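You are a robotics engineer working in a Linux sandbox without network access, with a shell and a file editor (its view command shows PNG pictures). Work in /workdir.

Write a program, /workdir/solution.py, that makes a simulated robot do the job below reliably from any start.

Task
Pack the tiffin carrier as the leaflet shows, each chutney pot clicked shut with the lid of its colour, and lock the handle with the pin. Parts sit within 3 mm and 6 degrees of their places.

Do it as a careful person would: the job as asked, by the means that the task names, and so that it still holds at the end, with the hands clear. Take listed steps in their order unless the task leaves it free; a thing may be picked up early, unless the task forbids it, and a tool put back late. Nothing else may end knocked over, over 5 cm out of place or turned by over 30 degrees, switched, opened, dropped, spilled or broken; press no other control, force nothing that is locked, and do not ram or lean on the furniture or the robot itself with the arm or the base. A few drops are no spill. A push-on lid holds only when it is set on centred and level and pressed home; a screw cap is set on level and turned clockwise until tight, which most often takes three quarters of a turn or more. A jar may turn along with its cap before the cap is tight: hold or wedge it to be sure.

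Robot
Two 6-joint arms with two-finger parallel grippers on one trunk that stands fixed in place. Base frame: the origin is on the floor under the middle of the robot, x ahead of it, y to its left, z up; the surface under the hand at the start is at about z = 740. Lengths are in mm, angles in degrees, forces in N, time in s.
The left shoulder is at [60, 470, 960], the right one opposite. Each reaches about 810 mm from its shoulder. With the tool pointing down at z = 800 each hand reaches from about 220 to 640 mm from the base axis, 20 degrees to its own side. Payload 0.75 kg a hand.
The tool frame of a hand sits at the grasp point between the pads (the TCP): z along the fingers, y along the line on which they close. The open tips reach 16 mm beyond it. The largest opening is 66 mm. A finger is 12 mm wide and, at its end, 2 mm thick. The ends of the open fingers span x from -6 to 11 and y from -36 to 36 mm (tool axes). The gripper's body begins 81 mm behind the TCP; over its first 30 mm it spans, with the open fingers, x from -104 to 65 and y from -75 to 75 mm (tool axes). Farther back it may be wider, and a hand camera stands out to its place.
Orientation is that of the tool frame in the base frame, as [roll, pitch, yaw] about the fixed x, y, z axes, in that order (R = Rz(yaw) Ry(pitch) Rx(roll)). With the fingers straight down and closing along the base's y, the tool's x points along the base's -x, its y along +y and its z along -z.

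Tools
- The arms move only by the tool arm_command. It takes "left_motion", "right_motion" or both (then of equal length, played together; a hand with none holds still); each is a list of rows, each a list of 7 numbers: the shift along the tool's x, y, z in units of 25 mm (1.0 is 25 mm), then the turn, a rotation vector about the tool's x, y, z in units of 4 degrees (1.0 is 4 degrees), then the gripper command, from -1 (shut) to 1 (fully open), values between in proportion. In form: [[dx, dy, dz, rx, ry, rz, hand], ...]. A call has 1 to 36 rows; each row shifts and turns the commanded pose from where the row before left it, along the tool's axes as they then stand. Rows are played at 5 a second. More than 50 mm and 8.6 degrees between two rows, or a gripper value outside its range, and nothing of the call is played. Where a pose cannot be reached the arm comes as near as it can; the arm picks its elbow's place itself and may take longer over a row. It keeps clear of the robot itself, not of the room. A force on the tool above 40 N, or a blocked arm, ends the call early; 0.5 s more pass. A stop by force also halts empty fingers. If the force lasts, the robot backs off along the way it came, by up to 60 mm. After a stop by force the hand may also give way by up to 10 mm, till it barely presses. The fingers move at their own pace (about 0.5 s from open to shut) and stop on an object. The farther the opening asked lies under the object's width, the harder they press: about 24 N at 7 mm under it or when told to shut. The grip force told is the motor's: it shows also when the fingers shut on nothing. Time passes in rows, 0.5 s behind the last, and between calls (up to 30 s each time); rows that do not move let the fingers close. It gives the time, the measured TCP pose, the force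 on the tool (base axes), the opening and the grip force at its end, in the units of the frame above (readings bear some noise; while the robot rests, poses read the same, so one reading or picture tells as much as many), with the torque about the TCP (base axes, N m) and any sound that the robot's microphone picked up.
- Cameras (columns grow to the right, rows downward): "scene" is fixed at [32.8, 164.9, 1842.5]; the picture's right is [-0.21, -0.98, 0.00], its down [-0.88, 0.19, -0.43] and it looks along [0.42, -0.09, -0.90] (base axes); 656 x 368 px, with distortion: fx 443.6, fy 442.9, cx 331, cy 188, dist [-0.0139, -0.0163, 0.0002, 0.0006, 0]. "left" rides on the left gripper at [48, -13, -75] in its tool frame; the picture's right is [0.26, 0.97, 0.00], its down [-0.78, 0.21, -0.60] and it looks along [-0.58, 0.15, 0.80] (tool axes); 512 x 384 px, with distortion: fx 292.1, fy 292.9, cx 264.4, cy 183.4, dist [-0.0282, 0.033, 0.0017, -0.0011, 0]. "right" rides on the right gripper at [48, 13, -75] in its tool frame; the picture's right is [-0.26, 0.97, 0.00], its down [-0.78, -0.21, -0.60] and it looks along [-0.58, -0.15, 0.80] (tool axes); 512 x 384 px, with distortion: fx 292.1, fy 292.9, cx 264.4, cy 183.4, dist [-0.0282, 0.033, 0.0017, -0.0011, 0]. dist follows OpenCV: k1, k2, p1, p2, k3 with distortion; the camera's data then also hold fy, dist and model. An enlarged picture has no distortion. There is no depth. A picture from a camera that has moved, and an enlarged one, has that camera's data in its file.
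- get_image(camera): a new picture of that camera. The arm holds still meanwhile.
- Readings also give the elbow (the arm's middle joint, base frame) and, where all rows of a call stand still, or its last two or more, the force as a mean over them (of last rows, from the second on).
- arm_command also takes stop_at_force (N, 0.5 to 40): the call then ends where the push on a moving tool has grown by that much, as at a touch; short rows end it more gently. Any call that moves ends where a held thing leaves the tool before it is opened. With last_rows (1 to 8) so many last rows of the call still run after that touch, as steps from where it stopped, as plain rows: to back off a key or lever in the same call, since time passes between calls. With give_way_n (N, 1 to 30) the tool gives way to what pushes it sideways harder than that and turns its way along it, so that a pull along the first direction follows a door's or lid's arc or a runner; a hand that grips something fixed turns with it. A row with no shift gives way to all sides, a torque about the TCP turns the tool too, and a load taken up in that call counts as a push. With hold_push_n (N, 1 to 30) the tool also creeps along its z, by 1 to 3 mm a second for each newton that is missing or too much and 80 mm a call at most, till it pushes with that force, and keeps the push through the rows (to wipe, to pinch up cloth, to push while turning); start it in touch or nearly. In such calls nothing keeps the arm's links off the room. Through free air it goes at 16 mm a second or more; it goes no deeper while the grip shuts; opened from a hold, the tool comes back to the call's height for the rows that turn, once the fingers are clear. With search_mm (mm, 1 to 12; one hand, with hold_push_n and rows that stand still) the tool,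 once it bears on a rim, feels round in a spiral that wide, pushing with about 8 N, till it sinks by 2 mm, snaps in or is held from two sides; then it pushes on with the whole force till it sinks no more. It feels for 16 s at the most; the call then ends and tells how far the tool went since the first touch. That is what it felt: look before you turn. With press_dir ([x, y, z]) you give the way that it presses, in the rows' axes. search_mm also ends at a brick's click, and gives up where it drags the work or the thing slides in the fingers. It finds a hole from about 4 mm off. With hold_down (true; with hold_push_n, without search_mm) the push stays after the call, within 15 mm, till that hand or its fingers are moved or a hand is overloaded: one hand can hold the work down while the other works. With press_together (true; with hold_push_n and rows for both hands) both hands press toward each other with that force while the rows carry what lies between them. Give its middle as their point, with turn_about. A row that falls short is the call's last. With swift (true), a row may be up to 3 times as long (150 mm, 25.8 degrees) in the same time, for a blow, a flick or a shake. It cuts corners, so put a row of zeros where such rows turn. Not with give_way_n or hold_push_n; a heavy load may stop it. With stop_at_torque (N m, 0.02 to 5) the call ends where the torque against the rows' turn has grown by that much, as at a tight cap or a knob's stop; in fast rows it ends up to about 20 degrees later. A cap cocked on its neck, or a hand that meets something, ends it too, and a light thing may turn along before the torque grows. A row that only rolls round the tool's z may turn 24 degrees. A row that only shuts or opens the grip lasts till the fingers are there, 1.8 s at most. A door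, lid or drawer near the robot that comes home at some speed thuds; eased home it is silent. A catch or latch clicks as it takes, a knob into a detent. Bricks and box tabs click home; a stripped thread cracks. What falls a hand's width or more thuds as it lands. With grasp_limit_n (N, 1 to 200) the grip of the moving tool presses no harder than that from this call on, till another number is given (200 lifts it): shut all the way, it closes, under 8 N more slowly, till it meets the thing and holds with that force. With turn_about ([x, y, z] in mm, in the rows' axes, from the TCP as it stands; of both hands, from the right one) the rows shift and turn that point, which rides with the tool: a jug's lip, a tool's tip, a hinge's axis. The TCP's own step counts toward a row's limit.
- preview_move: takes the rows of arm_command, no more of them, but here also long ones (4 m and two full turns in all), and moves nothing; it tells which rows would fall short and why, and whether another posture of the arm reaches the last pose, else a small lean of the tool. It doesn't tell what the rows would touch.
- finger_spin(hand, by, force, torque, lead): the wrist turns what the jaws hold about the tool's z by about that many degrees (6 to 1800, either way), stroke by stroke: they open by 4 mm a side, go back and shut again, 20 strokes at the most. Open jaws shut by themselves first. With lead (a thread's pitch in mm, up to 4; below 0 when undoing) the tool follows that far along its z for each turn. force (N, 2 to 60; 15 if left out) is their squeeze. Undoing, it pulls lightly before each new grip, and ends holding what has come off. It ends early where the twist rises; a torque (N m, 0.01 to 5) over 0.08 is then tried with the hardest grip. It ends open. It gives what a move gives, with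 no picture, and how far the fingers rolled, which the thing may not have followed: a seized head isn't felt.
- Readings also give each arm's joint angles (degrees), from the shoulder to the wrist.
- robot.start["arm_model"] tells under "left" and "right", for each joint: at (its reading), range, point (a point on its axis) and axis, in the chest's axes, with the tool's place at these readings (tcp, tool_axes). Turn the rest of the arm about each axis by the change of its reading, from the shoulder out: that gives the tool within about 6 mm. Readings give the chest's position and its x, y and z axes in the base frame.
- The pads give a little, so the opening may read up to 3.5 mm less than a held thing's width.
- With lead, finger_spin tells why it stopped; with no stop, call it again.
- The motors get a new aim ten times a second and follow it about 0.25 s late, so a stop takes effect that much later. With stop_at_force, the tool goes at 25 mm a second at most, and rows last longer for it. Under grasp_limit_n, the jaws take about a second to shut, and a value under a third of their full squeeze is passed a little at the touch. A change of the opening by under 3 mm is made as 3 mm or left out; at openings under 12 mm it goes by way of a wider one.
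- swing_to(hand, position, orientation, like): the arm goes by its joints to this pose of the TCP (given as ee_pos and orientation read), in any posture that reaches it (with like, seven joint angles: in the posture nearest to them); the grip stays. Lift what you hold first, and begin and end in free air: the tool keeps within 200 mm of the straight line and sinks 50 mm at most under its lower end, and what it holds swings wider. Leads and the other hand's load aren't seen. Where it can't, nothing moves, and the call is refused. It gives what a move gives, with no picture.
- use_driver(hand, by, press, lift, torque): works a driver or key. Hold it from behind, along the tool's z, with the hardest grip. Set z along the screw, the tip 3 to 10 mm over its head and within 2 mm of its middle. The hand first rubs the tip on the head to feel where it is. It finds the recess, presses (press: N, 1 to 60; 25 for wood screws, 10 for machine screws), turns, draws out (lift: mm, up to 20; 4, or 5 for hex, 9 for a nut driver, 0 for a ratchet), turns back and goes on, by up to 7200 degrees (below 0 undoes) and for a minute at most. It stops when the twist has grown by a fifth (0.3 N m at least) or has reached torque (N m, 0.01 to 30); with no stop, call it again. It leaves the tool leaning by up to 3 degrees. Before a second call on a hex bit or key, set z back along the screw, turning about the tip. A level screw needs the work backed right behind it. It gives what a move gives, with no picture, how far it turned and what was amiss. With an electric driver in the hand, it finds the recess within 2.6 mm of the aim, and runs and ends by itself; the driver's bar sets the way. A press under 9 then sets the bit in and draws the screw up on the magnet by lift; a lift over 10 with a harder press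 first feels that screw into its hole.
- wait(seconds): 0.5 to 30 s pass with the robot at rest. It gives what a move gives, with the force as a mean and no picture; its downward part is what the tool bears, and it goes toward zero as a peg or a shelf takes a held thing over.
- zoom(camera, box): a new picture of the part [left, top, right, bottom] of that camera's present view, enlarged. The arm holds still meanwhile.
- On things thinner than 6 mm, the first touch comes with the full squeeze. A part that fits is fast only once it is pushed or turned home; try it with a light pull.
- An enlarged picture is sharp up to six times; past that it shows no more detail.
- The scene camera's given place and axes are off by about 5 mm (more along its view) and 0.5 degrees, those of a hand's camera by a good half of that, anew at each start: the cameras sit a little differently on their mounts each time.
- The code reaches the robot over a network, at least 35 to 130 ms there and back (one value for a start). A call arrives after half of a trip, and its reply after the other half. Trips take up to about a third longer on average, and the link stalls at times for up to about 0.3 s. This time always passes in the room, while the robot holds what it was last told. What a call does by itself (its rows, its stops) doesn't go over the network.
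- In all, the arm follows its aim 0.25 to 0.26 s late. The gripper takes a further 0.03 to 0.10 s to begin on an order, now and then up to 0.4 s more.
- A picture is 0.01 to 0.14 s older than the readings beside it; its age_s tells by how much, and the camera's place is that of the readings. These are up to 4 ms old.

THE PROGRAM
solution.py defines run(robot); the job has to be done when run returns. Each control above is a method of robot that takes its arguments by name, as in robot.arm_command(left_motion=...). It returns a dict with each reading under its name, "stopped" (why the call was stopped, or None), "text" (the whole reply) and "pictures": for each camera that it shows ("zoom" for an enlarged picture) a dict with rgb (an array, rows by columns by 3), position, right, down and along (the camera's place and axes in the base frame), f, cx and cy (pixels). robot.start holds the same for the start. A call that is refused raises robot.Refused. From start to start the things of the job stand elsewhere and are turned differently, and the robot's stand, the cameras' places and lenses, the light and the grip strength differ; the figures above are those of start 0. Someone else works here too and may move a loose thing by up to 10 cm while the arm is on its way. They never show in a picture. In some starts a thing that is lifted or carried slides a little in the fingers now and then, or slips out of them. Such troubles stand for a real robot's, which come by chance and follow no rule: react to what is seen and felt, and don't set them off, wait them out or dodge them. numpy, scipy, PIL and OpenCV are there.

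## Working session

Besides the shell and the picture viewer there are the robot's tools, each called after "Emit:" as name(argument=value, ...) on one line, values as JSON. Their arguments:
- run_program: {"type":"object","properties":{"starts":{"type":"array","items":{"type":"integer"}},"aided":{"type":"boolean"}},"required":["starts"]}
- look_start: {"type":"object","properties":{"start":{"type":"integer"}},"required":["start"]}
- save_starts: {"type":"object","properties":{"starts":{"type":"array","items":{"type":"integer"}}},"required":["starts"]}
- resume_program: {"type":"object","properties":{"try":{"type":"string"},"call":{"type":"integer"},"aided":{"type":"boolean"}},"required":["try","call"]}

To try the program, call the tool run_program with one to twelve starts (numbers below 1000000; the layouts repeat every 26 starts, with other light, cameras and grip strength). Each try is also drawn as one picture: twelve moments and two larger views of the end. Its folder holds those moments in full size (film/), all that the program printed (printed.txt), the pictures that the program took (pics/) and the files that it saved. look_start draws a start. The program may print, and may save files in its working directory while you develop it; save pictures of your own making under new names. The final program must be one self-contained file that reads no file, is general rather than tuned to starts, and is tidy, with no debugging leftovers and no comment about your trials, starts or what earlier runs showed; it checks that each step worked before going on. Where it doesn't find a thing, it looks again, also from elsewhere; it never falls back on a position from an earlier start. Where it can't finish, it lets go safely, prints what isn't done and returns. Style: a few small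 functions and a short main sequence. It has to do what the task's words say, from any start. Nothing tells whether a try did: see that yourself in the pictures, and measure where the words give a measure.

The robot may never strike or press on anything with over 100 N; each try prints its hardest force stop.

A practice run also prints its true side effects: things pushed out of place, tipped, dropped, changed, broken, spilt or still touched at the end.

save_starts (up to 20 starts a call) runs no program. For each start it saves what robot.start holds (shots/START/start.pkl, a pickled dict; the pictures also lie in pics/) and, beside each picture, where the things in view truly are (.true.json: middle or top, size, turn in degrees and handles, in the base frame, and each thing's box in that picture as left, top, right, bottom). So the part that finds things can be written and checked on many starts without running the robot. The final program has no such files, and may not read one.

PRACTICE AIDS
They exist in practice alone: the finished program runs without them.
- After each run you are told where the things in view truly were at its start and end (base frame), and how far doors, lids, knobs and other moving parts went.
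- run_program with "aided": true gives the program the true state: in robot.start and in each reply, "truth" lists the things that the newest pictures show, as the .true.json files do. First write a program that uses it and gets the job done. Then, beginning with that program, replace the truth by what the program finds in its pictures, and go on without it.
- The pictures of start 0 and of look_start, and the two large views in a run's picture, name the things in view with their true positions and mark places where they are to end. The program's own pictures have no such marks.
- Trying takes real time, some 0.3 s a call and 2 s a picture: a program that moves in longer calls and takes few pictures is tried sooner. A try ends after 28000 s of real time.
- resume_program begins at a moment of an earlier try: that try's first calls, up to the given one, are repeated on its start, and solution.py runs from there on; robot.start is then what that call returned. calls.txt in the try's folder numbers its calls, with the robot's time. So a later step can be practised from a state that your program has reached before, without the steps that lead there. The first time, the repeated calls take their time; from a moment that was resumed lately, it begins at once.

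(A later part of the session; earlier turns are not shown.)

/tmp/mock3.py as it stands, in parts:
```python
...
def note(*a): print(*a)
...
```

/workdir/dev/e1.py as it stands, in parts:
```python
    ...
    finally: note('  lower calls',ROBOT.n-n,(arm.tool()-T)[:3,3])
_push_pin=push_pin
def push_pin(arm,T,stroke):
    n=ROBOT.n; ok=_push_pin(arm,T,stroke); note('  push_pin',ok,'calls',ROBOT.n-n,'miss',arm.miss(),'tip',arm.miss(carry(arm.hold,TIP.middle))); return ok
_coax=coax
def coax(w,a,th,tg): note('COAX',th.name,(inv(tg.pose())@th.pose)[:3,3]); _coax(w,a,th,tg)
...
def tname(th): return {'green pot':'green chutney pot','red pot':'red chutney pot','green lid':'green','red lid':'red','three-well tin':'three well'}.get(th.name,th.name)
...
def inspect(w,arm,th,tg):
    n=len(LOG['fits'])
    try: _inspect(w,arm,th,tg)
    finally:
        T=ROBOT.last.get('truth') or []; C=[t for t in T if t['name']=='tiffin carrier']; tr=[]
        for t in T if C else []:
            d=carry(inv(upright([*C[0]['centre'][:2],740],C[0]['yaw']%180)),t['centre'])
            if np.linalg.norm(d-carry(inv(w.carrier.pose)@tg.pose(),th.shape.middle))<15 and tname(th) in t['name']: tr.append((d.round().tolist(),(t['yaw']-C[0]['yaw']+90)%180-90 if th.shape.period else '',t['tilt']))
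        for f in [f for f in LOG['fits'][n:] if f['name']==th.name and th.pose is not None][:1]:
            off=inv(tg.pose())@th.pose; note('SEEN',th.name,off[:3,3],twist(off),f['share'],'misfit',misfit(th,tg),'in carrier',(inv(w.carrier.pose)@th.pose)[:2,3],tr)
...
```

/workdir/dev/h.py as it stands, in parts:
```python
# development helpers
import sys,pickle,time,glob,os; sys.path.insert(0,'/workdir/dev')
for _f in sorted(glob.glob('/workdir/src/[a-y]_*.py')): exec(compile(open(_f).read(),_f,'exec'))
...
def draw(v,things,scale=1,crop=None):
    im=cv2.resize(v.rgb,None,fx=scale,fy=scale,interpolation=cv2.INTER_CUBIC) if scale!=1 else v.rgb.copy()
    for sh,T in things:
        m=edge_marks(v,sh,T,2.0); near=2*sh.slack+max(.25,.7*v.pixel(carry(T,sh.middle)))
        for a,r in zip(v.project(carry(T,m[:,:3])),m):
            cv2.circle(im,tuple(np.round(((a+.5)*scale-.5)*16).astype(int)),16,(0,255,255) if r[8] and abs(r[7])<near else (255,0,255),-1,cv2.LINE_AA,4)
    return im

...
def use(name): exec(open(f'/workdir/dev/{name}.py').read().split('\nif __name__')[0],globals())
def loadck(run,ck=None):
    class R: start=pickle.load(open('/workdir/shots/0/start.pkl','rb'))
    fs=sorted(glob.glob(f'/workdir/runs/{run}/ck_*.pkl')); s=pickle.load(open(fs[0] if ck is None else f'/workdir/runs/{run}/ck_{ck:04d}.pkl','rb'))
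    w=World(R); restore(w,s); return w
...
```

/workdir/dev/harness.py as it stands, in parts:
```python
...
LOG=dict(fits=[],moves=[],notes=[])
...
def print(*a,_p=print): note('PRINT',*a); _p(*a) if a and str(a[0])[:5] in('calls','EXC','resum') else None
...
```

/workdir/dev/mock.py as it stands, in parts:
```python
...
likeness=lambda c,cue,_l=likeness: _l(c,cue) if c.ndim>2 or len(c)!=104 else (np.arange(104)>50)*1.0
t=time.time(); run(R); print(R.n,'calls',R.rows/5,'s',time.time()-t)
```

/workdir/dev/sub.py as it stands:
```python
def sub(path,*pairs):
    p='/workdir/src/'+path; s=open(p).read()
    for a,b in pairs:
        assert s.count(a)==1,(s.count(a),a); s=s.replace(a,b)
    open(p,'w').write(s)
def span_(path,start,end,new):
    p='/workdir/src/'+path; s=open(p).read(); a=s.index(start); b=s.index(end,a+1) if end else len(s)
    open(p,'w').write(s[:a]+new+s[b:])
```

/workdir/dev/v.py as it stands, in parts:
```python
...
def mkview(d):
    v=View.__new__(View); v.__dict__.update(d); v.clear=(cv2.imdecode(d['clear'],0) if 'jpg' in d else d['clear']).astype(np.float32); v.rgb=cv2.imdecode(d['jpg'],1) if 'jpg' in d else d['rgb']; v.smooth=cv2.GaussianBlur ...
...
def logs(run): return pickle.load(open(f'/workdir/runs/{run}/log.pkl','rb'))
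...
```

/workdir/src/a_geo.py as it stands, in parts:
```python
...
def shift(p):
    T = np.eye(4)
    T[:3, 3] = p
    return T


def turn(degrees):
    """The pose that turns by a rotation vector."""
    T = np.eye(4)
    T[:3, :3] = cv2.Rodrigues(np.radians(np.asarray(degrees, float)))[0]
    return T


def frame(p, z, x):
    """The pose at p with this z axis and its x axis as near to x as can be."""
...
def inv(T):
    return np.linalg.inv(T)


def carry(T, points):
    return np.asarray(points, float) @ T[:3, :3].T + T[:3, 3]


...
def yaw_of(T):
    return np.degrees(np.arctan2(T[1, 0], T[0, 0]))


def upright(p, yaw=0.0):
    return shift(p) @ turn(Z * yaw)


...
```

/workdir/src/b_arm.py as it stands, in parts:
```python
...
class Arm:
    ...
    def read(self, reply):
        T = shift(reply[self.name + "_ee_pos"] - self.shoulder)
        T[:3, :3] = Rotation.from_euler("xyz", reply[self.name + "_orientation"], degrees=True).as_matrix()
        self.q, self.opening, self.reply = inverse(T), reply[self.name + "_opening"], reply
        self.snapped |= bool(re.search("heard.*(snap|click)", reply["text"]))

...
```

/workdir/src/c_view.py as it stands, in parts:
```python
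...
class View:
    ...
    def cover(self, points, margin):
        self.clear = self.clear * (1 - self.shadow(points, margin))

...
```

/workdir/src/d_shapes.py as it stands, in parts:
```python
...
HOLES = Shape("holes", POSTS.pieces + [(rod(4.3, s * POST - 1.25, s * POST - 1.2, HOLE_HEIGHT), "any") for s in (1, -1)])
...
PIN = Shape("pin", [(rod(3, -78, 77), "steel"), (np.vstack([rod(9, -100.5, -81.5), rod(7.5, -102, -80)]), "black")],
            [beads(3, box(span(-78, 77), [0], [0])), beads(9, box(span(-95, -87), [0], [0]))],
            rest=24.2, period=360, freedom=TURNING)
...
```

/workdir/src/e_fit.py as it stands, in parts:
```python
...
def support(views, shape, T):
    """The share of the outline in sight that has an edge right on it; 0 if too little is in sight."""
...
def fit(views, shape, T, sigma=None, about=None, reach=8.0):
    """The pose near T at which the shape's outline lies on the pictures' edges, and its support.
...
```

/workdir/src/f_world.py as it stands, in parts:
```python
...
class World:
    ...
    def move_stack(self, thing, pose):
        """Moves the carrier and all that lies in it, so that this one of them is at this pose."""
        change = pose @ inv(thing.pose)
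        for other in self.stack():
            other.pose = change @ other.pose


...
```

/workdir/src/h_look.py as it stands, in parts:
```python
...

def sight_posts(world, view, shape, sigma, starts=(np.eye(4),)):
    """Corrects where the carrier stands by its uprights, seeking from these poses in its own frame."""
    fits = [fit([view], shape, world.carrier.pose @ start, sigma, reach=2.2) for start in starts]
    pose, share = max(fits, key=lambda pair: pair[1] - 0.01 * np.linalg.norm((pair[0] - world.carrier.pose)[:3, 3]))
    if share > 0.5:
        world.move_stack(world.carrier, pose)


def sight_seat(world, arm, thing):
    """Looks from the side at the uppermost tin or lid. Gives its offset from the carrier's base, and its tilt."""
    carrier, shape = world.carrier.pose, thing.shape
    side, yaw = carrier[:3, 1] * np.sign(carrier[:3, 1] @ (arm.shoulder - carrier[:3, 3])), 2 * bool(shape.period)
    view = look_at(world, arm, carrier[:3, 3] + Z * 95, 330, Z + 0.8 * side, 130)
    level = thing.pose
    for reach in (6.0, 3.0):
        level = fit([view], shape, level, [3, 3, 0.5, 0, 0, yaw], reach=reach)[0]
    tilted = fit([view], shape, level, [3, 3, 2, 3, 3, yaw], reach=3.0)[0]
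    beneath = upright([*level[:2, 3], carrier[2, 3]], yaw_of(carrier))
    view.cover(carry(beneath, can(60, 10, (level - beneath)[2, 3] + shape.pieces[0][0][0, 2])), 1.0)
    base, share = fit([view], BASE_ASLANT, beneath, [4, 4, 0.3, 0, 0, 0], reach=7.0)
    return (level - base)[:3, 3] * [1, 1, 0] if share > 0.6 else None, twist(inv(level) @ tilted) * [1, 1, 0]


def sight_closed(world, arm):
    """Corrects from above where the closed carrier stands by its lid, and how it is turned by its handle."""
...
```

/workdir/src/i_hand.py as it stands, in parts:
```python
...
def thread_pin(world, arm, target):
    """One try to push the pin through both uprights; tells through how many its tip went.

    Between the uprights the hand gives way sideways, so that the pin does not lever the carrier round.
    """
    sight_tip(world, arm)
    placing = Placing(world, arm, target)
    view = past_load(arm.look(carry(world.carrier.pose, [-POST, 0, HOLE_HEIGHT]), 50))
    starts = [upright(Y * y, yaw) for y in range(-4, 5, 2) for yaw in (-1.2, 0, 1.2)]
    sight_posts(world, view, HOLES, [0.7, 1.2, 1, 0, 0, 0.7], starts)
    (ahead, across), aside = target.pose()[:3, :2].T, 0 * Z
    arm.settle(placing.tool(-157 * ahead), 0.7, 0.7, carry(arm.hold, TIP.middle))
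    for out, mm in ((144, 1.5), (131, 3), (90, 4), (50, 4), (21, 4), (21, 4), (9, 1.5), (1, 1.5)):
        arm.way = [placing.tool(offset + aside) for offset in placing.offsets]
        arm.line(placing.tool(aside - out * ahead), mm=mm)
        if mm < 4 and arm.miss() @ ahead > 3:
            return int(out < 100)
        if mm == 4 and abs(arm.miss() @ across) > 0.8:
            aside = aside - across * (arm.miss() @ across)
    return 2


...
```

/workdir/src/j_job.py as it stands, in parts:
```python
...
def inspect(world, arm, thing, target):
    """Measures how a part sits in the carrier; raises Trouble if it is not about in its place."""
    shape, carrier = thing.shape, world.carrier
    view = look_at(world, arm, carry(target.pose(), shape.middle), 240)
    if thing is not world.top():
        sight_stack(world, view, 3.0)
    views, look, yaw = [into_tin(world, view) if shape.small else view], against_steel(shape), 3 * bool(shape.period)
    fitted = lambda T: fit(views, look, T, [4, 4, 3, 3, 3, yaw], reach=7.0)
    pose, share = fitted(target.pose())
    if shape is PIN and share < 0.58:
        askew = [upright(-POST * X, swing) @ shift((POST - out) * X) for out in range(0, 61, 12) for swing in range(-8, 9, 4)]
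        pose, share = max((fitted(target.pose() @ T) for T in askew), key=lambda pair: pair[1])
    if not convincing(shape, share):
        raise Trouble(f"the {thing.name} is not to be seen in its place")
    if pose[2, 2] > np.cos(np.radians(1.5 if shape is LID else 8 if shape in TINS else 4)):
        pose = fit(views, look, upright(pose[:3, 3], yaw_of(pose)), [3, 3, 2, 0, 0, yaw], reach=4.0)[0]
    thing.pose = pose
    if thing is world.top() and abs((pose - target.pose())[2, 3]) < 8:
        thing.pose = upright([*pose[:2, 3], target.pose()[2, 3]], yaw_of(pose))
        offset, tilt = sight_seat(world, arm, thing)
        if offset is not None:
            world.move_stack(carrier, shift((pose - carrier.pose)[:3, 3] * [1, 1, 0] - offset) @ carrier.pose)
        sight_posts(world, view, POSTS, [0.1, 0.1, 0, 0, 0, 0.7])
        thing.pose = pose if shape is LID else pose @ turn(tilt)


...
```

```bash
cd /workdir && cat > /tmp/ed.py <<'E'
import sys; sys.path.insert(0,'/workdir/dev')
from sub import sub,span_
span_('h_look.py','def sight_posts(','def sight_seat','''def sight_posts(world, view, shape, sigma, starts):
    """Corrects where the carrier stands by its uprights, seeking from these poses in its own frame."""
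    fits = [fit([view], shape, world.carrier.pose @ start, sigma, reach=2.2) for start in starts]
    moved = lambda T: np.linalg.norm(carry(T - world.carrier.pose, shape.corners), axis=1).mean()
    pose, share = max(fits, key=lambda pair: pair[1] - 0.015 * moved(pair[0]))
    if share > 0.5:
        world.move_stack(world.carrier, pose)


''')
sub('j_job.py',('[0.1, 0.1, 0, 0, 0, 0.7])','[0.2, 0.2, 0, 0, 0, 0.7], [turn(Z * degrees) for degrees in range(-4, 5, 2)])'))
E
python3 /tmp/ed.py; cat > dev/t71.py <<'E'
exec(open('/workdir/dev/h.py').read()); use('v')
ims=[]
for d in sorted(glob.glob('/workdir/runs/028_*')):
    L=logs(d.split('/')[-1]); w=loadck(d.split('/')[-1])
    for s in L.get('snaps',[]):
        for t,p in zip(w.things,s['things']): t.pose=p
        w.things[6].pose=None
        C=[t for t in s['truth'] if t['name']=='tiffin carrier']; ty=(C[0]['yaw']%180,C[0]['centre'][:2]) if C else None
        if s['tag'].endswith('top out'):
            v=mkview(s['view']); look_at=lambda *a:v; w.packer.load=None; y0=yaw_of(w.carrier.pose); sight_closed(w,w.packer)
            print(d[-7:],s['tag'],round(y0,1),'->',round(yaw_of(w.carrier.pose),1),w.carrier.pose[:2,3],ty)
        if s['tag'].endswith('hand 157'):
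            v=mkview(s['view']); v.cover(carry(s['htool']@s['hold'],PIN.corners),2.0); C0=w.carrier.pose
            sight_posts(w,v,HOLES,[0.7,1.2,1,0,0,0.7],[upright(Y*y,yaw) for y in range(-4,5,2) for yaw in (-1.2,0,1.2)])
            print(d[-7:],s['tag'],round(yaw_of(C0),1),'->',round(yaw_of(w.carrier.pose),1),(inv(C0)@w.carrier.pose)[:3,3],round(support([v],HOLES,C0),2),round(support([v],HOLES,w.carrier.pose),2),ty)
            ims.append(draw(v,[(HOLES,w.carrier.pose)]))
from PIL import Image
ims=(ims+[0*ims[0]]*12)[:12]; Image.fromarray(np.vstack([np.hstack(ims[k:k+4]) for k in (0,4,8)])).save('tmp/a.png')
E
python3 dev/t71.py
```

```text
start26 0 hand 157 89.6 -> 90.0 [-0.06  1.29 -0.06] 0.48 0.64 (89.0, [524.0, 92.0])
start26 0 top out 89.6 -> 89.5 [515.16  95.18] (89.0, [525.0, 92.0])
start26 1 hand 157 90.4 -> 91.1 [ 0.04 -0.17 -0.18] 0.49 0.63 (89.0, [525.0, 92.0])
start30 0 hand 157 93.8 -> 95.0 [-0.01  1.79 -0.08] 0.52 0.6 (92.0, [527.0, 93.0])
start30 0 top out 93.8 -> 92.7 [520.98 101.98] (92.0, [527.0, 93.0])
start30 1 hand 157 94.4 -> 94.6 [-0.04 -0.07 -0.05] 0.63 0.64 (92.0, [527.0, 93.0])
start30 1 top out 94.4 -> 94.4 [524.43  98.97] (94.0, [530.0, 92.0])
start33 0 hand 157 92.0 -> 93.5 [-0.03  1.94 -0.26] 0.39 0.52 (92.0, [483.0, 118.0])
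start33 0 top out 92.0 -> 90.2 [478.9 122.1] (93.0, [484.0, 118.0])
start33 1 hand 157 92.0 -> 92.3 [-0.05 -2.14 -0.52] 0.37 0.5 (93.0, [484.0, 118.0])
start33 1 top out 92.0 -> 91.9 [480.01 121.11] (94.0, [485.0, 117.0])
start35 0 hand 157 85.6 -> 85.8 [0.07 0.32 0.67] 0.6 0.73 (85.0, [508.0, 108.0])
start35 0 top out 85.6 -> 84.4 [507.45 110.12] (85.0, [508.0, 108.0])
start35 1 hand 157 86.1 -> 85.5 [ 0.06 -0.46  1.06] 0.62 0.73 (85.0, [508.0, 108.0])
start35 1 top out 86.1 -> 86.6 [509.38 108.16] (87.0, [509.0, 107.0])
start57 0 hand 157 84.7 -> 84.4 [ 0.07 -0.48  0.84] 0.54 0.69 (85.0, [507.0, 126.0])
start57 0 top out 84.7 -> 84.7 [501.45 129.22] (85.0, [507.0, 126.0])
start57 1 hand 157 85.0 -> 84.9 [0.03 0.24 0.5 ] 0.59 0.67 (85.0, [507.0, 126.0])
start63 0 hand 157 89.0 -> 90.1 [ 0.1  -1.34  0.65] 0.47 0.69 (90.0, [545.0, 147.0])
start63 0 top out 89.0 -> 90.0 [542.7  153.56] (90.0, [545.0, 147.0])
start63 1 hand 157 89.5 -> 90.1 [ 0.1  -0.07  1.12] 0.5 0.71 (90.0, [545.0, 147.0])
```

View /workdir/tmp/a.png

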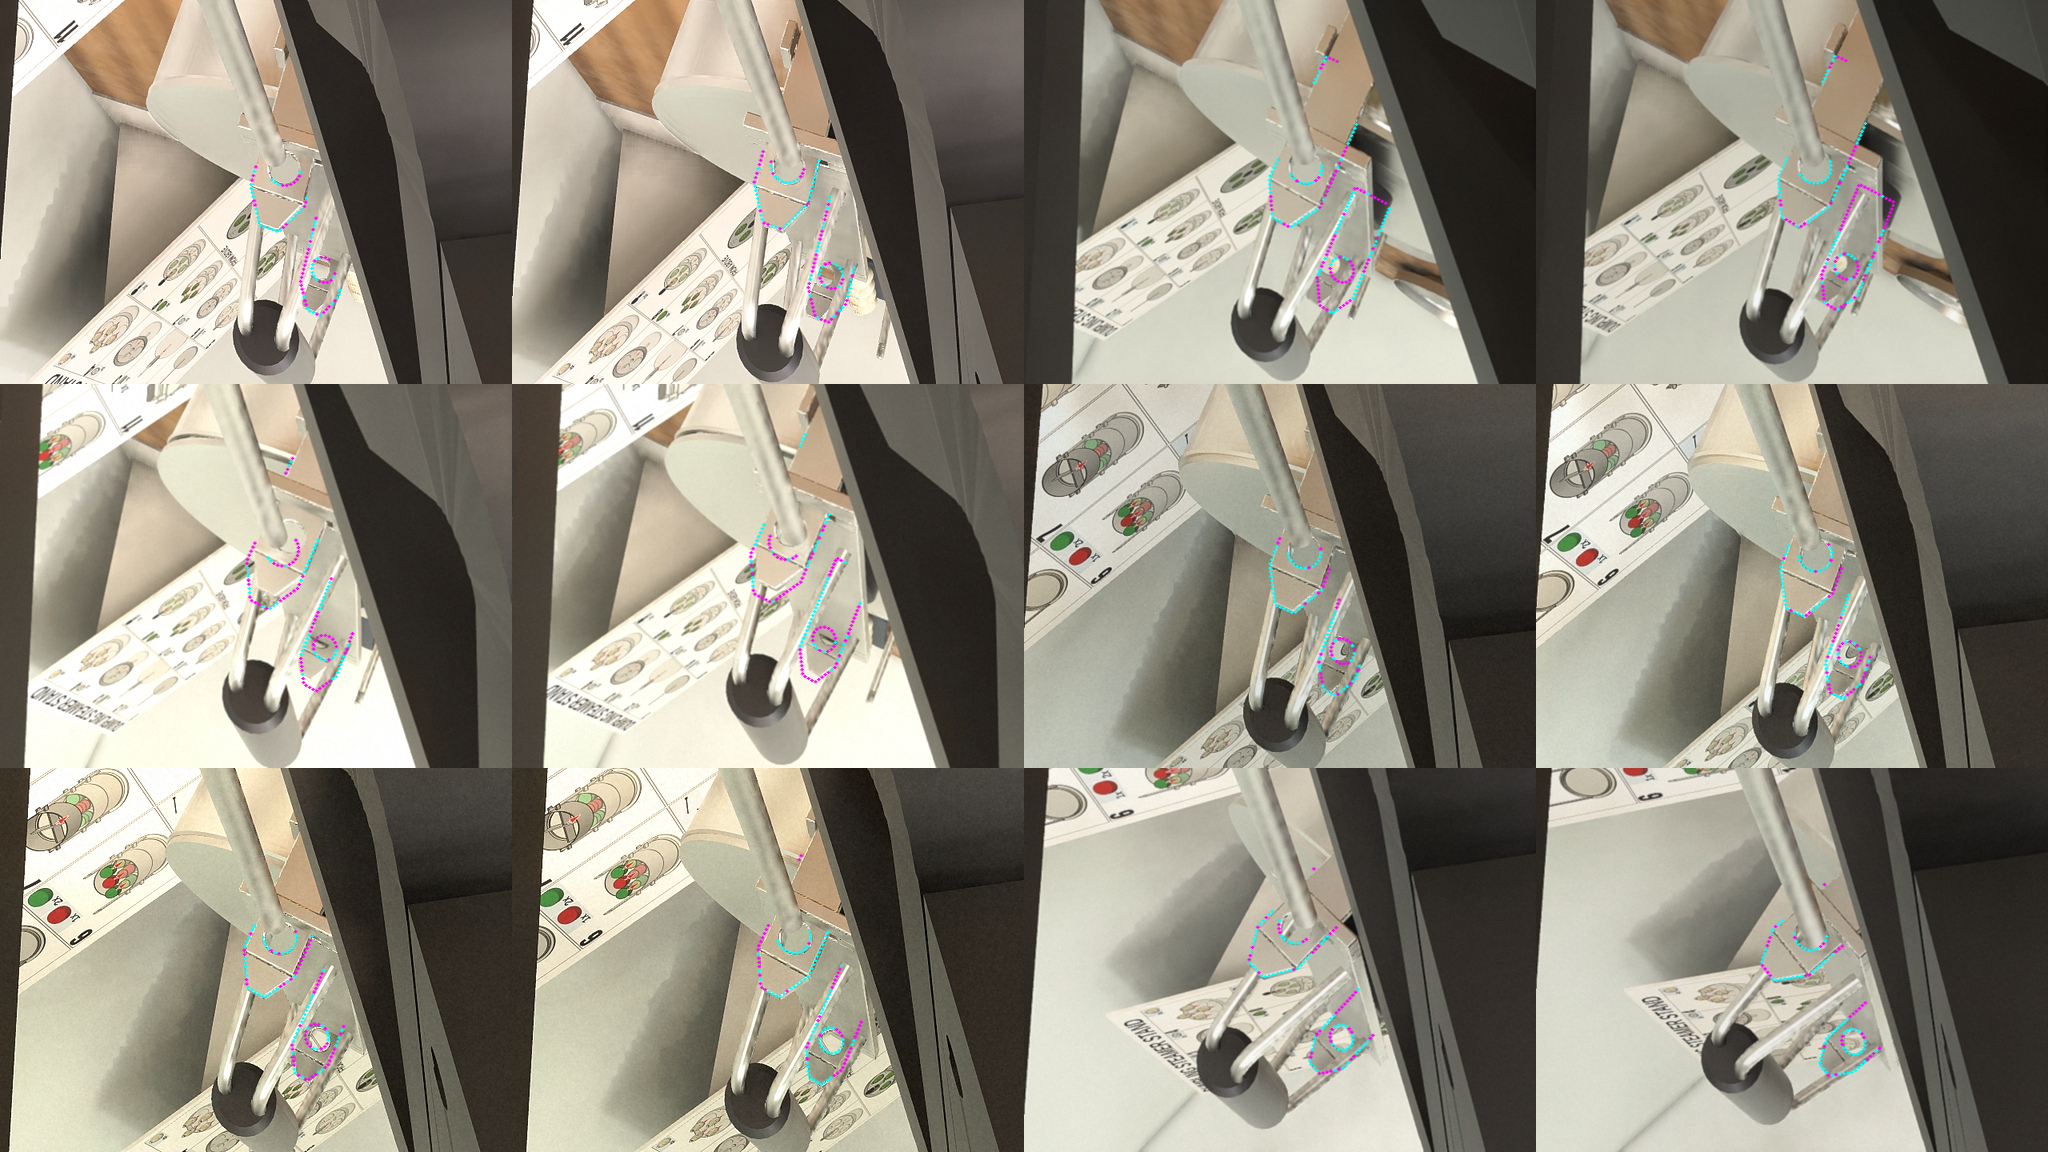

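```bash
cd /workdir && cat > /tmp/ed.py <<'E'
import sys; sys.path.insert(0,'/workdir/dev')
from sub import sub,span_
sub('i_hand.py',('''    starts = [upright(Y * y, yaw) for y in range(-4, 5, 2) for yaw in (-1.2, 0, 1.2)]
    sight_posts(world, view, HOLES, [0.7, 1.2, 1, 0, 0, 0.7], starts)
''','''    sight_posts(world, view, HOLES, [0.7, 1.2, 1, 0, 0, 0.4], [shift(Y * y) for y in range(-4, 5, 2)])
'''))
s=open('/workdir/dev/e1.py').read()
a=s.index('_push_pin=push_pin'); b=s.index('_coax=coax')
s=s[:a]+'''_thread_pin=thread_pin
def thread_pin(w,arm,tg):
    n=len(LOG['moves']); k=_thread_pin(w,arm,tg); F=inv(upright(0*Z,yaw_of(w.carrier.pose)))
    note('  thread_pin',k,'yaw',yaw_of(w.carrier.pose),[carry(F,m['miss']).round(1).tolist() for m in LOG['moves'][n:][-9:]]); return k
_sight_seat=sight_seat
def sight_seat(w,arm,th): o=_sight_seat(w,arm,th); note('  seat',*o); return o
'''+s[b:]
s=s.replace("[([1.0","[([1.0")
s=s.replace("np.linalg.norm(d-carry(inv(w.carrier.pose)@tg.pose(),th.shape.middle))<15 and tname(th) in t['name']","np.linalg.norm(d-carry(inv(w.carrier.pose)@tg.pose(),th.shape.middle))<(90 if th.shape is PIN else 15) and tname(th) in t['name']")
open('/workdir/dev/e1.py','w').write(s)
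E
python3 /tmp/ed.py; (python3 dev/mock.py 3 0.0 | tail -5) & (python3 dev/mock.py 7 0.06 1| tail -12); wait; cat dev/mk.sh
```

```text
The carrier is packed and its handle is locked.
744 calls 1982.1 s 93.17729592323303
the laddoo is not to be seen in its place
the carrier is not where it was
no grip reaches the handle
the handle is not in sight
the handle is not in sight
the handle is not in sight
the handle is not in sight
the handle is not in sight
the handle is not in sight
the handle is not in sight
Stopped: the handle could not be packed. Not packed: handle, pin
1712 calls 3650.1 s 117.59568905830383
#!/bin/bash
cd /workdir; cat src/[a-y]_*.py dev/harness.py "$@" > solution.py; python3 -m py_compile solution.py
```

```bash
cd /workdir && sed -e 's/^t=time.time(); run(R)/_mv=move\ndef move(w,th,tg):\n    if th.shape is HANDLE: print("MOVE",th.pose[:3,3],twist(th.pose),th.home if th.home is None else th.home[:3,3],w.carrier.pose[:3,3])\n    return _mv(w,th,tg)\nt=time.time(); run(R)/' dev/mock.py > /tmp/mk4.py && python3 /tmp/mk4.py 7 0.06 1 | tail -18
```

```text
the carrier is not where it was
the quartered tin is not where it was
the left arm stopped: slip
the laddoo is not to be seen in its place
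the laddoo is not to be seen in its place
the laddoo is not to be seen in its place
the carrier is not where it was
MOVE [352.83  99.24 760.8 ] [ 0.    0.   84.07] None [302.17 142.17 739.97]
no grip reaches the handle
the handle is not in sight
the handle is not in sight
the handle is not in sight
the handle is not in sight
the handle is not in sight
the handle is not in sight
the handle is not in sight
Stopped: the handle could not be packed. Not packed: handle, pin
1712 calls 3650.1 s 110.02250337600708
```

```bash
cd /workdir && dev/mk.sh dev/e1.py
```

```text
(no output)
```

Emit:
run_program(starts=[78,79,80,81,82,84,86,87,88,90], aided=true)

```text
start 78: the program ran to its end; ended at 3459 s after 1157 calls; force stops 0; side effects: none; picture: runs/029_start78/film.png
truly, at the start (base frame, mm): tiffin carrier middle [545.0, 80.0, 827.0], turned -90.0 degrees; ribbed tin middle [397.0, 255.0, 764.0], turned 171.0 degrees; three well tin middle [407.0, 454.0, 764.0], turned -120.0 degrees; quartered tin middle [625.0, 411.0, 764.0], turned -175.0 degrees; cheela roll middle [712.0, -301.0, 753.0], turned -41.0 degrees; cheela roll middle [521.0, -383.0, 753.0], turned 14.0 degrees; cheela roll middle [503.0, -182.0, 761.0], turned -91.0 degrees; laddoo middle [385.0, -310.0, 764.0], turned -90.0 degrees; laddoo middle [330.0, -128.0, 756.0], turned -4.0 degrees; laddoo middle [555.0, -310.0, 764.0], turned -90.0 degrees; laddoo middle [562.0, -226.0, 764.0], turned -90.0 degrees; green chutney pot middle [493.0, -45.0, 753.0], turned 96.0 degrees; red chutney pot middle [408.0, -68.0, 753.0], turned 149.0 degrees; green chutney pot middle [317.0, -278.0, 753.0], turned 2.0 degrees; tiffin lid middle [562.0, 246.0, 749.0], turned -87.0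 degrees; carrying handle middle [410.0, 59.0, 786.0], turned -90.0 degrees
truly, at the end (base frame, mm): tiffin carrier middle [526.0, 96.0, 827.0], turned -93.0 degrees; ribbed tin middle [525.0, 97.0, 770.0], turned -93.0 degrees; three well tin middle [525.0, 98.0, 812.0], turned 87.0 degrees; quartered tin middle [526.0, 97.0, 854.0], turned -93.0 degrees; green chutney pot middle [522.0, 60.0, 805.0], turned 6.0 degrees; red chutney pot middle [524.0, 98.0, 805.0], turned 128.0 degrees; tiffin lid middle [526.0, 97.0, 881.0], turned -80.0 degrees; carrying handle middle [525.0, 97.0, 917.0], turned -93.0 degrees; tiffin pin middle [524.0, 83.0, 898.0], turned 177.0 degrees; red pot lid middle [524.0, 98.0, 817.0], turned -93.0 degrees; purple kulfi mould middle [420.0, -515.0, 782.0], turned -90.0 degrees; green kulfi mould middle [420.0, -440.0, 782.0], turned -90.0 degrees; bow handle middle [418.0, -715.0, 804.0], turned -90.0 degrees; holed deck middle [372.0, -715.0, 762.0], turned -90.0 degrees; steamer plate middle [428.0, 663.0, 751.0], turned -90.0 degrees; orange kulfi mould middle [515.0, -515.0, 782.0], turned -90.0 degrees
calls 1157 real 3033 cpu 111

start 79: the program ran to its end; ended at 3376 s after 1136 calls; force stops 0; side effects: none; picture: runs/029_start79/film.png
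truly, at the start (base frame, mm): tiffin carrier middle [511.0, 193.0, 827.0], turned -91.0 degrees; ribbed tin middle [360.0, 360.0, 764.0], turned -90.0 degrees; three well tin middle [321.0, 533.0, 764.0], turned -87.0 degrees; quartered tin middle [502.0, 552.0, 764.0], turned 45.0 degrees; cheela roll middle [468.0, -18.0, 753.0], turned 96.0 degrees; cheela roll middle [478.0, -97.0, 761.0], turned 22.0 degrees; cheela roll middle [316.0, -201.0, 761.0], turned -162.0 degrees; laddoo middle [393.0, -281.0, 756.0], turned 45.0 degrees; laddoo middle [410.0, -210.0, 764.0], turned -90.0 degrees; laddoo middle [505.0, -210.0, 764.0], turned -90.0 degrees; laddoo middle [406.0, 20.0, 756.0], turned -180.0 degrees; green chutney pot middle [305.0, 29.0, 753.0], turned 36.0 degrees; red chutney pot middle [579.0, -97.0, 753.0], turned 2.0 degrees; green chutney pot middle [388.0, -33.0, 753.0], turned -89.0 degrees; tiffin lid middle [511.0, 349.0, 749.0], turned -87.0 degrees; carrying handle middle [371.0, 154.0, 786.0], turned -101.0 degrees
truly, at the end (base frame, mm): tiffin carrier middle [511.0, 190.0, 827.0], turned -88.0 degrees; ribbed tin middle [511.0, 190.0, 770.0], turned -87.0 degrees; three well tin middle [510.0, 191.0, 812.0], turned 92.0 degrees; quartered tin middle [510.0, 191.0, 854.0], turned -88.0 degrees; cheela roll middle [541.0, 193.0, 763.0], turned -87.0 degrees; laddoo middle [536.0, 165.0, 850.0], turned 112.0 degrees; green chutney pot middle [512.0, 153.0, 805.0], turned 36.0 degrees; green chutney pot middle [508.0, 229.0, 805.0], turned 62.0 degrees; tiffin lid middle [511.0, 192.0, 881.0], turned -75.0 degrees; carrying handle middle [511.0, 191.0, 917.0], turned -88.0 degrees; tiffin pin middle [512.0, 176.0, 898.0], turned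 -178.0 degrees; green pot lid middle [512.0, 153.0, 817.0], turned -161.0 degrees; red pot lid middle [510.0, 191.0, 817.0], turned 151.0 degrees; green pot lid middle [508.0, 229.0, 817.0], turned -132.0 degrees; bow handle middle [368.0, -615.0, 804.0], turned -90.0 degrees; holed deck middle [322.0, -615.0, 762.0], turned -90.0 degrees
calls 1136 real 2958 cpu 141

start 80: the program ran to its end; ended at 4093 s after 1378 calls; force stops 0; side effects: none; picture: runs/029_start80/film.png
truly, at the start (base frame, mm): tiffin carrier middle [487.0, 76.0, 827.0], turned -93.0 degrees; ribbed tin middle [360.0, 260.0, 764.0], turned -90.0 degrees; three well tin middle [376.0, 463.0, 764.0], turned -88.0 degrees; quartered tin middle [555.0, 456.0, 764.0], turned -172.0 degrees; cheela roll middle [274.0, -194.0, 753.0], turned -97.0 degrees; cheela roll middle [400.0, -271.0, 761.0], turned -94.0 degrees; cheela roll middle [426.0, -362.0, 758.0], turned -52.0 degrees; laddoo middle [335.0, -310.0, 764.0], turned -90.0 degrees; laddoo middle [684.0, -336.0, 756.0], turned -80.0 degrees; laddoo middle [505.0, -310.0, 764.0], turned -90.0 degrees; laddoo middle [547.0, -123.0, 756.0], turned -140.0 degrees; green chutney pot middle [372.0, -76.0, 753.0], turned 161.0 degrees; red chutney pot middle [550.0, -40.0, 753.0], turned -104.0 degrees; green chutney pot middle [305.0, -64.0, 753.0], turned -65.0 degrees; tiffin lid middle [516.0, 273.0, 749.0], turned -94.0 degrees; carrying handle middle [350.0, 63.0, 786.0], turned -97.0 degrees
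truly, at the end (base frame, mm): tiffin carrier middle [488.0, 75.0, 827.0], turned -91.0 degrees; ribbed tin middle [487.0, 75.0, 770.0], turned -92.0 degrees; three well tin middle [488.0, 75.0, 812.0], turned 88.0 degrees; quartered tin middle [487.0, 75.0, 854.0], turned 89.0 degrees; green chutney pot middle [488.0, 114.0, 805.0], turned -49.0 degrees; tiffin lid middle [487.0, 75.0, 881.0], turned 125.0 degrees; carrying handle middle [488.0, 75.0, 917.0], turned -91.0 degrees; tiffin pin middle [488.0, 63.0, 898.0], turned 180.0 degrees; red pot lid middle [488.0, 76.0, 817.0], turned -99.0 degrees; green pot lid middle [486.0, 36.0, 818.0], turned -71.0 degrees; purple kulfi mould middle [370.0, -515.0, 782.0], turned -90.0 degrees; green kulfi mould middle [370.0, -440.0, 782.0], turned -90.0 degrees; bow handle middle [368.0, -715.0, 804.0], turned -90.0 degrees; orange kulfi mould middle [465.0, -515.0, 782.0], turned -90.0 degrees; holed deck middle [322.0, -715.0, 762.0], turned -90.0 degrees; steamer plate middle [378.0, 663.0, 751.0], turned -90.0 degrees
calls 1378 real 3516 cpu 152

start 81: the program ran to its end; ended at 3963 s after 1524 calls; force stops 0; side effects: none; picture: runs/029_start81/film.png
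truly, at the start (base frame, mm): tiffin carrier middle [481.0, 177.0, 827.0], turned -88.0 degrees; ribbed tin middle [364.0, 365.0, 764.0], turned -90.0 degrees; three well tin middle [335.0, 547.0, 764.0], turned -94.0 degrees; quartered tin middle [540.0, 536.0, 764.0], turned 35.0 degrees; cheela roll middle [552.0, -40.0, 753.0], turned -109.0 degrees; cheela roll middle [358.0, -109.0, 761.0], turned 170.0 degrees; cheela roll middle [301.0, -181.0, 761.0], turned -153.0 degrees; laddoo middle [332.0, -280.0, 756.0], turned 40.0 degrees; laddoo middle [588.0, -117.0, 756.0], turned 126.0 degrees; laddoo middle [505.0, -210.0, 764.0], turned -90.0 degrees; laddoo middle [637.0, -263.0, 756.0], turned -77.0 degrees; green chutney pot middle [413.0, 55.0, 753.0], turned 3.0 degrees; red chutney pot middle [478.0, 56.0, 753.0], turned 98.0 degrees; green chutney pot middle [319.0, -28.0, 753.0], turned -161.0 degrees; tiffin lid middle [507.0, 354.0, 749.0], turned -87.0 degrees; carrying handle middle [339.0, 157.0, 786.0], turned -92.0 degrees
truly, at the end (base frame, mm): tiffin carrier middle [481.0, 177.0, 827.0], turned -88.0 degrees; ribbed tin middle [480.0, 177.0, 770.0], turned -88.0 degrees; three well tin middle [481.0, 177.0, 812.0], turned 92.0 degrees; quartered tin middle [481.0, 177.0, 854.0], turned -88.0 degrees; green chutney pot middle [482.0, 139.0, 805.0], turned -65.0 degrees; red chutney pot middle [480.0, 177.0, 805.0], turned 101.0 degrees; green chutney pot middle [480.0, 216.0, 805.0], turned -11.0 degrees; tiffin lid middle [481.0, 177.0, 881.0], turned -104.0 degrees; carrying handle middle [480.0, 178.0, 917.0], turned -88.0 degrees; tiffin pin middle [482.0, 168.0, 898.0], turned -177.0 degrees; red pot lid middle [480.0, 177.0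, 817.0], turned -111.0 degrees; green pot lid middle [480.0, 216.0, 817.0], turned 33.0 degrees; green potato dumpling middle [534.0, 803.0, 763.0], turned -53.0 degrees; green potato dumpling middle [534.0, 859.0, 763.0], turned -90.0 degrees; green dumpling board middle [534.0, 775.0, 744.0], turned -90.0 degrees; green potato dumpling middle [534.0, 747.0, 763.0], turned -16.0 degrees
EXC the pin could not be packed
calls 1524 real 3117 cpu 191

start 82: the program ran to its end; ended at 4292 s after 1405 calls; force stops 0; side effects: none; picture: runs/029_start82/film.png
truly, at the start (base frame, mm): tiffin carrier middle [559.0, 73.0, 827.0], turned -87.0 degrees; ribbed tin middle [390.0, 261.0, 764.0], turned -87.0 degrees; three well tin middle [495.0, 445.0, 764.0], turned -83.0 degrees; quartered tin middle [672.0, 412.0, 764.0], turned -98.0 degrees; cheela roll middle [335.0, -214.0, 760.0], turned -167.0 degrees; cheela roll middle [626.0, -392.0, 753.0], turned 79.0 degrees; cheela roll middle [649.0, -233.0, 753.0], turned 167.0 degrees; laddoo middle [345.0, -408.0, 756.0], turned 109.0 degrees; laddoo middle [454.0, -313.0, 764.0], turned -88.0 degrees; laddoo middle [548.0, -309.0, 764.0], turned -88.0 degrees; laddoo middle [552.0, -225.0, 764.0], turned -88.0 degrees; green chutney pot middle [434.0, -126.0, 753.0], turned -89.0 degrees; red chutney pot middle [732.0, -278.0, 753.0], turned 37.0 degrees; green chutney pot middle [345.0, -108.0, 753.0], turned 23.0 degrees; tiffin lid middle [550.0, 241.0, 749.0], turned -80.0 degrees; carrying handle middle [405.0, 51.0, 786.0], turned -87.0 degrees
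truly, at the end (base frame, mm): tiffin carrier middle [527.0, 93.0, 827.0], turned -88.0 degrees; ribbed tin middle [526.0, 94.0, 770.0], turned 92.0 degrees; three well tin middle [527.0, 94.0, 812.0], turned -88.0 degrees; quartered tin middle [528.0, 93.0, 854.0], turned -88.0 degrees; green chutney pot middle [526.0, 132.0, 805.0], turned 59.0 degrees; tiffin lid middle [529.0, 94.0, 881.0], turned -79.0 degrees; carrying handle middle [527.0, 94.0, 917.0], turned -89.0 degrees; tiffin pin middle [527.0, 81.0, 898.0], turned -178.0 degrees; lunch board middle [461.0, -261.0, 744.0], turned -88.0 degrees; tiffin leaflet middle [750.0, 18.0, 873.0], turned -90.0 degrees; pink kulfi mould middle [515.0, -440.0, 782.0], turned -90.0 degrees; handle rest middle [383.0, 61.0, 752.0], turned -87.0 degrees; orange kulfi mould middle [515.0, -515.0, 782.0], turned -90.0 degrees; purple kulfi mould middle [420.0, -515.0, 782.0], turned -90.0 degrees; steamer plate middle [428.0, 663.0, 751.0], turned -90.0 degrees; lifting knob middle [385.0, 807.0, 773.0], turned -90.0 degrees
EXC the pin could not be packed
calls 1405 real 3536 cpu 139

start 84: the program ran to its end; ended at 370 s after 162 calls; force stops 0; side effects: none; picture: runs/029_start84/film.png
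truly, at the start (base frame, mm): tiffin carrier middle [482.0, 139.0, 827.0], turned -90.0 degrees; ribbed tin middle [345.0, 326.0, 764.0], turned -54.0 degrees; three well tin middle [370.0, 518.0, 764.0], turned -88.0 degrees; quartered tin middle [693.0, 412.0, 764.0], turned -7.0 degrees; cheela roll middle [320.0, -330.0, 753.0], turned -10.0 degrees; cheela roll middle [421.0, -164.0, 761.0], turned -38.0 degrees; cheela roll middle [505.0, -181.0, 761.0], turned -7.0 degrees; laddoo middle [326.0, -255.0, 764.0], turned -91.0 degrees; laddoo middle [430.0, -332.0, 756.0], turned -67.0 degrees; laddoo middle [445.0, -66.0, 756.0], turned 78.0 degrees; laddoo middle [610.0, -211.0, 756.0], turned -93.0 degrees; green chutney pot middle [330.0, -60.0, 753.0], turned -80.0 degrees; red chutney pot middle [388.0, -38.0, 753.0], turned -78.0 degrees; green chutney pot middle [458.0, 13.0, 753.0], turned 84.0 degrees; tiffin lid middle [518.0, 302.0, 749.0], turned -90.0 degrees; carrying handle middle [360.0, 109.0, 786.0], turned -90.0 degrees
truly, at the end (base frame, mm): tiffin carrier middle [482.0, 139.0, 827.0], turned -89.0 degrees; ribbed tin middle [482.0, 140.0, 770.0], turned -88.0 degrees; three well tin middle [370.0, 518.0, 764.0], turned -88.0 degrees; quartered tin middle [693.0, 412.0, 764.0], turned -7.0 degrees; cheela roll middle [320.0, -330.0, 753.0], turned -10.0 degrees; cheela roll middle [421.0, -164.0, 761.0], turned -38.0 degrees; cheela roll middle [505.0, -181.0, 761.0], turned -7.0 degrees; laddoo middle [326.0, -255.0, 764.0], turned -91.0 degrees; laddoo middle [430.0, -332.0, 756.0], turned -67.0 degrees; laddoo middle [445.0, -66.0, 756.0], turned 78.0 degrees; laddoo middle [610.0, -211.0, 756.0], turned -93.0 degrees; green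 chutney pot middle [330.0, -60.0, 753.0], turned -80.0 degrees; red chutney pot middle [388.0, -38.0, 753.0], turned -78.0 degrees; green chutney pot middle [458.0, 13.0, 753.0], turned 84.0 degrees; tiffin lid middle [518.0, 302.0, 749.0], turned -90.0 degrees; carrying handle middle [360.0, 109.0, 786.0], turned -90.0 degrees
EXC r(w,th,target)
  File "solution.py", line 1067, in plan_for
    spots = free_spots(world, thing, arm, 8)
  File "solution.py", line 1047, in free_spots
    for point in itertools.islice(free_points(world, thing, arm), count):
                 ~~~~~~~~~~~~~~~~^^^^^^^^^^^^^^^^^^^^^^^^^^^^^^^^^^^^^^^
  File "solution.py", line 1039, in free_points
    yield (point := world.ground[merit.argmax()])
                                 ~~~~~~~~~~~~^^
ValueError: attempt to get argmax of an empty sequence

calls 162 real 460 cpu 42

start 86: the program ran to its end; ended at 3710 s after 1483 calls; force stops 0; side effects: none; picture: runs/029_start86/film.png
truly, at the start (base frame, mm): tiffin carrier middle [479.0, 240.0, 827.0], turned -94.0 degrees; ribbed tin middle [357.0, 414.0, 764.0], turned -87.0 degrees; three well tin middle [362.0, 628.0, 764.0], turned -91.0 degrees; quartered tin middle [549.0, 579.0, 764.0], turned 91.0 degrees; cheela roll middle [362.0, -251.0, 753.0], turned 36.0 degrees; cheela roll middle [403.0, -145.0, 761.0], turned -170.0 degrees; cheela roll middle [469.0, -83.0, 761.0], turned 19.0 degrees; laddoo middle [305.0, -165.0, 764.0], turned -91.0 degrees; laddoo middle [529.0, 16.0, 756.0], turned 174.0 degrees; laddoo middle [475.0, -169.0, 764.0], turned -91.0 degrees; laddoo middle [458.0, 25.0, 756.0], turned 111.0 degrees; green chutney pot middle [394.0, 21.0, 753.0], turned -89.0 degrees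; red chutney pot middle [340.0, 63.0, 753.0], turned -104.0 degrees; green chutney pot middle [273.0, 26.0, 753.0], turned -32.0 degrees; tiffin lid middle [518.0, 402.0, 749.0], turned -90.0 degrees; carrying handle middle [344.0, 216.0, 786.0], turned -87.0 degrees
truly, at the end (base frame, mm): tiffin carrier middle [479.0, 240.0, 827.0], turned -94.0 degrees; ribbed tin middle [479.0, 241.0, 770.0], turned -93.0 degrees; three well tin middle [478.0, 242.0, 812.0], turned 86.0 degrees; quartered tin middle [479.0, 241.0, 854.0], turned -93.0 degrees; laddoo middle [453.0, 217.0, 850.0], turned 71.0 degrees; laddoo middle [504.0, 215.0, 850.0], turned 119.0 degrees; green chutney pot middle [480.0, 280.0, 805.0], turned 49.0 degrees; tiffin lid middle [478.0, 241.0, 881.0], turned -103.0 degrees; carrying handle middle [298.0, 210.0, 775.0], turned -85.0 degrees; tiffin pin middle [293.0, 213.0, 763.0], turned -177.0 degrees; green pot lid middle [475.0, 203.0, 817.0], turned 42.0 degrees; green pot lid middle [480.0, 280.0, 817.0], turned 5.0 degrees; bow handle middle [368.0, -565.0, 804.0], turned -90.0 degrees; holed deck middle [322.0, -565.0, 762.0], turned -90.0 degrees; deck rest middle [340.0, -565.0, 752.0], turned -90.0 degrees; tiffin leaflet middle [701.0, 205.0, 873.0], turned -90.0 degrees
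EXC the handle could not be packed
calls 1483 real 2886 cpu 157

start 87: the program ran to its end; ended at 4125 s after 1350 calls; force stops 0; side effects: none; picture: runs/029_start87/film.png
truly, at the start (base frame, mm): tiffin carrier middle [508.0, 108.0, 827.0], turned -95.0 degrees; ribbed tin middle [371.0, 329.0, 764.0], turned -95.0 degrees; three well tin middle [355.0, 525.0, 764.0], turned 12.0 degrees; quartered tin middle [646.0, 490.0, 764.0], turned 163.0 degrees; cheela roll middle [266.0, -144.0, 753.0], turned 90.0 degrees; cheela roll middle [451.0, -153.0, 761.0], turned 68.0 degrees; cheela roll middle [535.0, -55.0, 753.0], turned -179.0 degrees; laddoo middle [298.0, -363.0, 756.0], turned -59.0 degrees; laddoo middle [410.0, -260.0, 764.0], turned -90.0 degrees; laddoo middle [627.0, -322.0, 756.0], turned 158.0 degrees; laddoo middle [327.0, -21.0, 756.0], turned -79.0 degrees; green chutney pot middle [345.0, -78.0, 753.0], turned -33.0 degrees; red chutney pot middle [273.0, -24.0, 753.0], turned -147.0 degrees; green chutney pot middle [633.0, -238.0, 753.0], turned -22.0 degrees; tiffin lid middle [518.0, 302.0, 749.0], turned -90.0 degrees; carrying handle middle [364.0, 119.0, 786.0], turned -85.0 degrees
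truly, at the end (base frame, mm): tiffin carrier middle [506.0, 109.0, 827.0], turned -97.0 degrees; ribbed tin middle [506.0, 108.0, 770.0], turned -97.0 degrees; three well tin middle [506.0, 108.0, 812.0], turned -97.0 degrees; quartered tin middle [506.0, 109.0, 854.0], turned 83.0 degrees; cheela roll middle [539.0, 104.0, 763.0], turned 83.0 degrees; laddoo middle [529.0, 81.0, 850.0], turned 15.0 degrees; green chutney pot middle [502.0, 70.0, 805.0], turned -54.0 degrees; red chutney pot middle [506.0, 109.0, 805.0], turned -12.0 degrees; tiffin lid middle [507.0, 109.0, 881.0], turned 43.0 degrees; carrying handle middle [506.0, 110.0, 917.0], turned -96.0 degrees; tiffin pin middle [504.0, 97.0, 898.0], turned -8.0 degrees; red pot lid middle [506.0, 109.0, 817.0], turned -160.0 degrees; green pot lid middle [511.0, 147.0, 817.0], turned -90.0 degrees; bow handle middle [368.0, -665.0, 804.0], turned -90.0 degrees; purple kulfi mould middle [370.0, -465.0, 782.0], turned -90.0 degrees; holed deck middle [322.0, -665.0, 762.0], turned -90.0 degrees
calls 1350 real 3718 cpu 143

start 88: the program ran to its end; ended at 1073 s after 483 calls; force stops 0; side effects: none; picture: runs/029_start88/film.png
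truly, at the start (base frame, mm): tiffin carrier middle [527.0, 235.0, 827.0], turned -91.0 degrees; ribbed tin middle [411.0, 439.0, 764.0], turned -86.0 degrees; three well tin middle [501.0, 617.0, 764.0], turned -97.0 degrees; quartered tin middle [745.0, 557.0, 764.0], turned 79.0 degrees; cheela roll middle [506.0, -185.0, 761.0], turned -137.0 degrees; cheela roll middle [605.0, 48.0, 753.0], turned -113.0 degrees; cheela roll middle [343.0, -240.0, 753.0], turned -176.0 degrees; laddoo middle [385.0, -160.0, 764.0], turned -90.0 degrees; laddoo middle [541.0, 16.0, 756.0], turned -150.0 degrees; laddoo middle [661.0, -71.0, 756.0], turned 133.0 degrees; laddoo middle [562.0, -76.0, 764.0], turned -90.0 degrees; green chutney pot middle [314.0, -84.0, 753.0], turned -147.0 degrees; red chutney pot middle [418.0, 100.0, 753.0], turned -81.0 degrees; green chutney pot middle [358.0, 84.0, 753.0], turned 155.0 degrees; tiffin lid middle [569.0, 413.0, 749.0], turned -86.0 degrees; carrying handle middle [384.0, 235.0, 786.0], turned -92.0 degrees
truly, at the end (base frame, mm): tiffin carrier middle [527.0, 234.0, 827.0], turned -91.0 degrees; ribbed tin middle [527.0, 235.0, 770.0], turned -90.0 degrees; three well tin middle [501.0, 617.0, 764.0], turned -97.0 degrees; quartered tin middle [745.0, 557.0, 764.0], turned 79.0 degrees; cheela roll middle [506.0, -185.0, 761.0], turned -137.0 degrees; cheela roll middle [495.0, 235.0, 763.0], turned -90.0 degrees; cheela roll middle [343.0, -240.0, 753.0], turned -176.0 degrees; laddoo middle [385.0, -160.0, 764.0], turned -90.0 degrees; laddoo middle [541.0, 16.0, 756.0], turned -150.0 degrees; laddoo middle [661.0, -71.0, 756.0], turned 133.0 degrees; laddoo middle [562.0, -76.0, 764.0], turned -90.0 degrees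; green chutney pot middle [314.0, -84.0, 753.0], turned -147.0 degrees; red chutney pot middle [418.0, 100.0, 753.0], turned -81.0 degrees; green chutney pot middle [358.0, 84.0, 753.0], turned 155.0 degrees; tiffin lid middle [569.0, 413.0, 749.0], turned -86.0 degrees; carrying handle middle [384.0, 235.0, 786.0], turned -92.0 degrees
EXC the cheela roll could not be packed
calls 483 real 999 cpu 109

start 90: the program ran to its end; ended at 4739 s after 1543 calls; force stops 0; side effects: none; picture: runs/029_start90/film.png
truly, at the start (base frame, mm): tiffin carrier middle [539.0, 135.0, 827.0], turned -85.0 degrees; ribbed tin middle [414.0, 309.0, 764.0], turned -87.0 degrees; three well tin middle [389.0, 516.0, 764.0], turned -94.0 degrees; quartered tin middle [700.0, 499.0, 764.0], turned 80.0 degrees; cheela roll middle [431.0, -166.0, 761.0], turned 122.0 degrees; cheela roll middle [501.0, 13.0, 753.0], turned 13.0 degrees; cheela roll middle [544.0, -146.0, 761.0], turned -40.0 degrees; laddoo middle [385.0, -260.0, 764.0], turned -90.0 degrees; laddoo middle [672.0, -320.0, 756.0], turned -147.0 degrees; laddoo middle [728.0, -212.0, 756.0], turned -110.0 degrees; laddoo middle [644.0, -199.0, 756.0], turned 121.0 degrees; green chutney pot middle [472.0, -334.0, 753.0], turned 68.0 degrees; red chutney pot middle [444.0, -42.0, 753.0], turned 1.0 degrees; green chutney pot middle [350.0, -60.0, 753.0], turned -156.0 degrees; tiffin lid middle [569.0, 325.0, 749.0], turned -88.0 degrees; carrying handle middle [410.0, 109.0, 786.0], turned -90.0 degrees
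truly, at the end (base frame, mm): tiffin carrier middle [537.0, 134.0, 827.0], turned -87.0 degrees; ribbed tin middle [537.0, 135.0, 770.0], turned 93.0 degrees; three well tin middle [537.0, 135.0, 812.0], turned 93.0 degrees; quartered tin middle [538.0, 134.0, 854.0], turned 92.0 degrees; cheela roll middle [568.0, 135.0, 763.0], turned 93.0 degrees; cheela roll middle [504.0, 135.0, 763.0], turned -88.0 degrees; red chutney pot middle [536.0, 135.0, 805.0], turned -22.0 degrees; green chutney pot middle [539.0, 97.0, 805.0], turned 175.0 degrees; tiffin lid middle [538.0, 134.0, 881.0], turned -116.0 degrees; carrying handle middle [538.0, 135.0, 917.0], turned -87.0 degrees; tiffin pin middle [539.0, 122.0, 898.0], turned -177.0 degrees; green pot lid middle [534.0, 174.0, 817.0], turned 140.0 degrees; bow handle middle [418.0, -665.0, 804.0], turned -90.0 degrees; purple kulfi mould middle [420.0, -465.0, 782.0], turned -90.0 degrees; holed deck middle [372.0, -665.0, 762.0], turned -90.0 degrees; green kulfi mould middle [420.0, -390.0, 782.0], turned -90.0 degrees
calls 1543 real 3878 cpu 149
```

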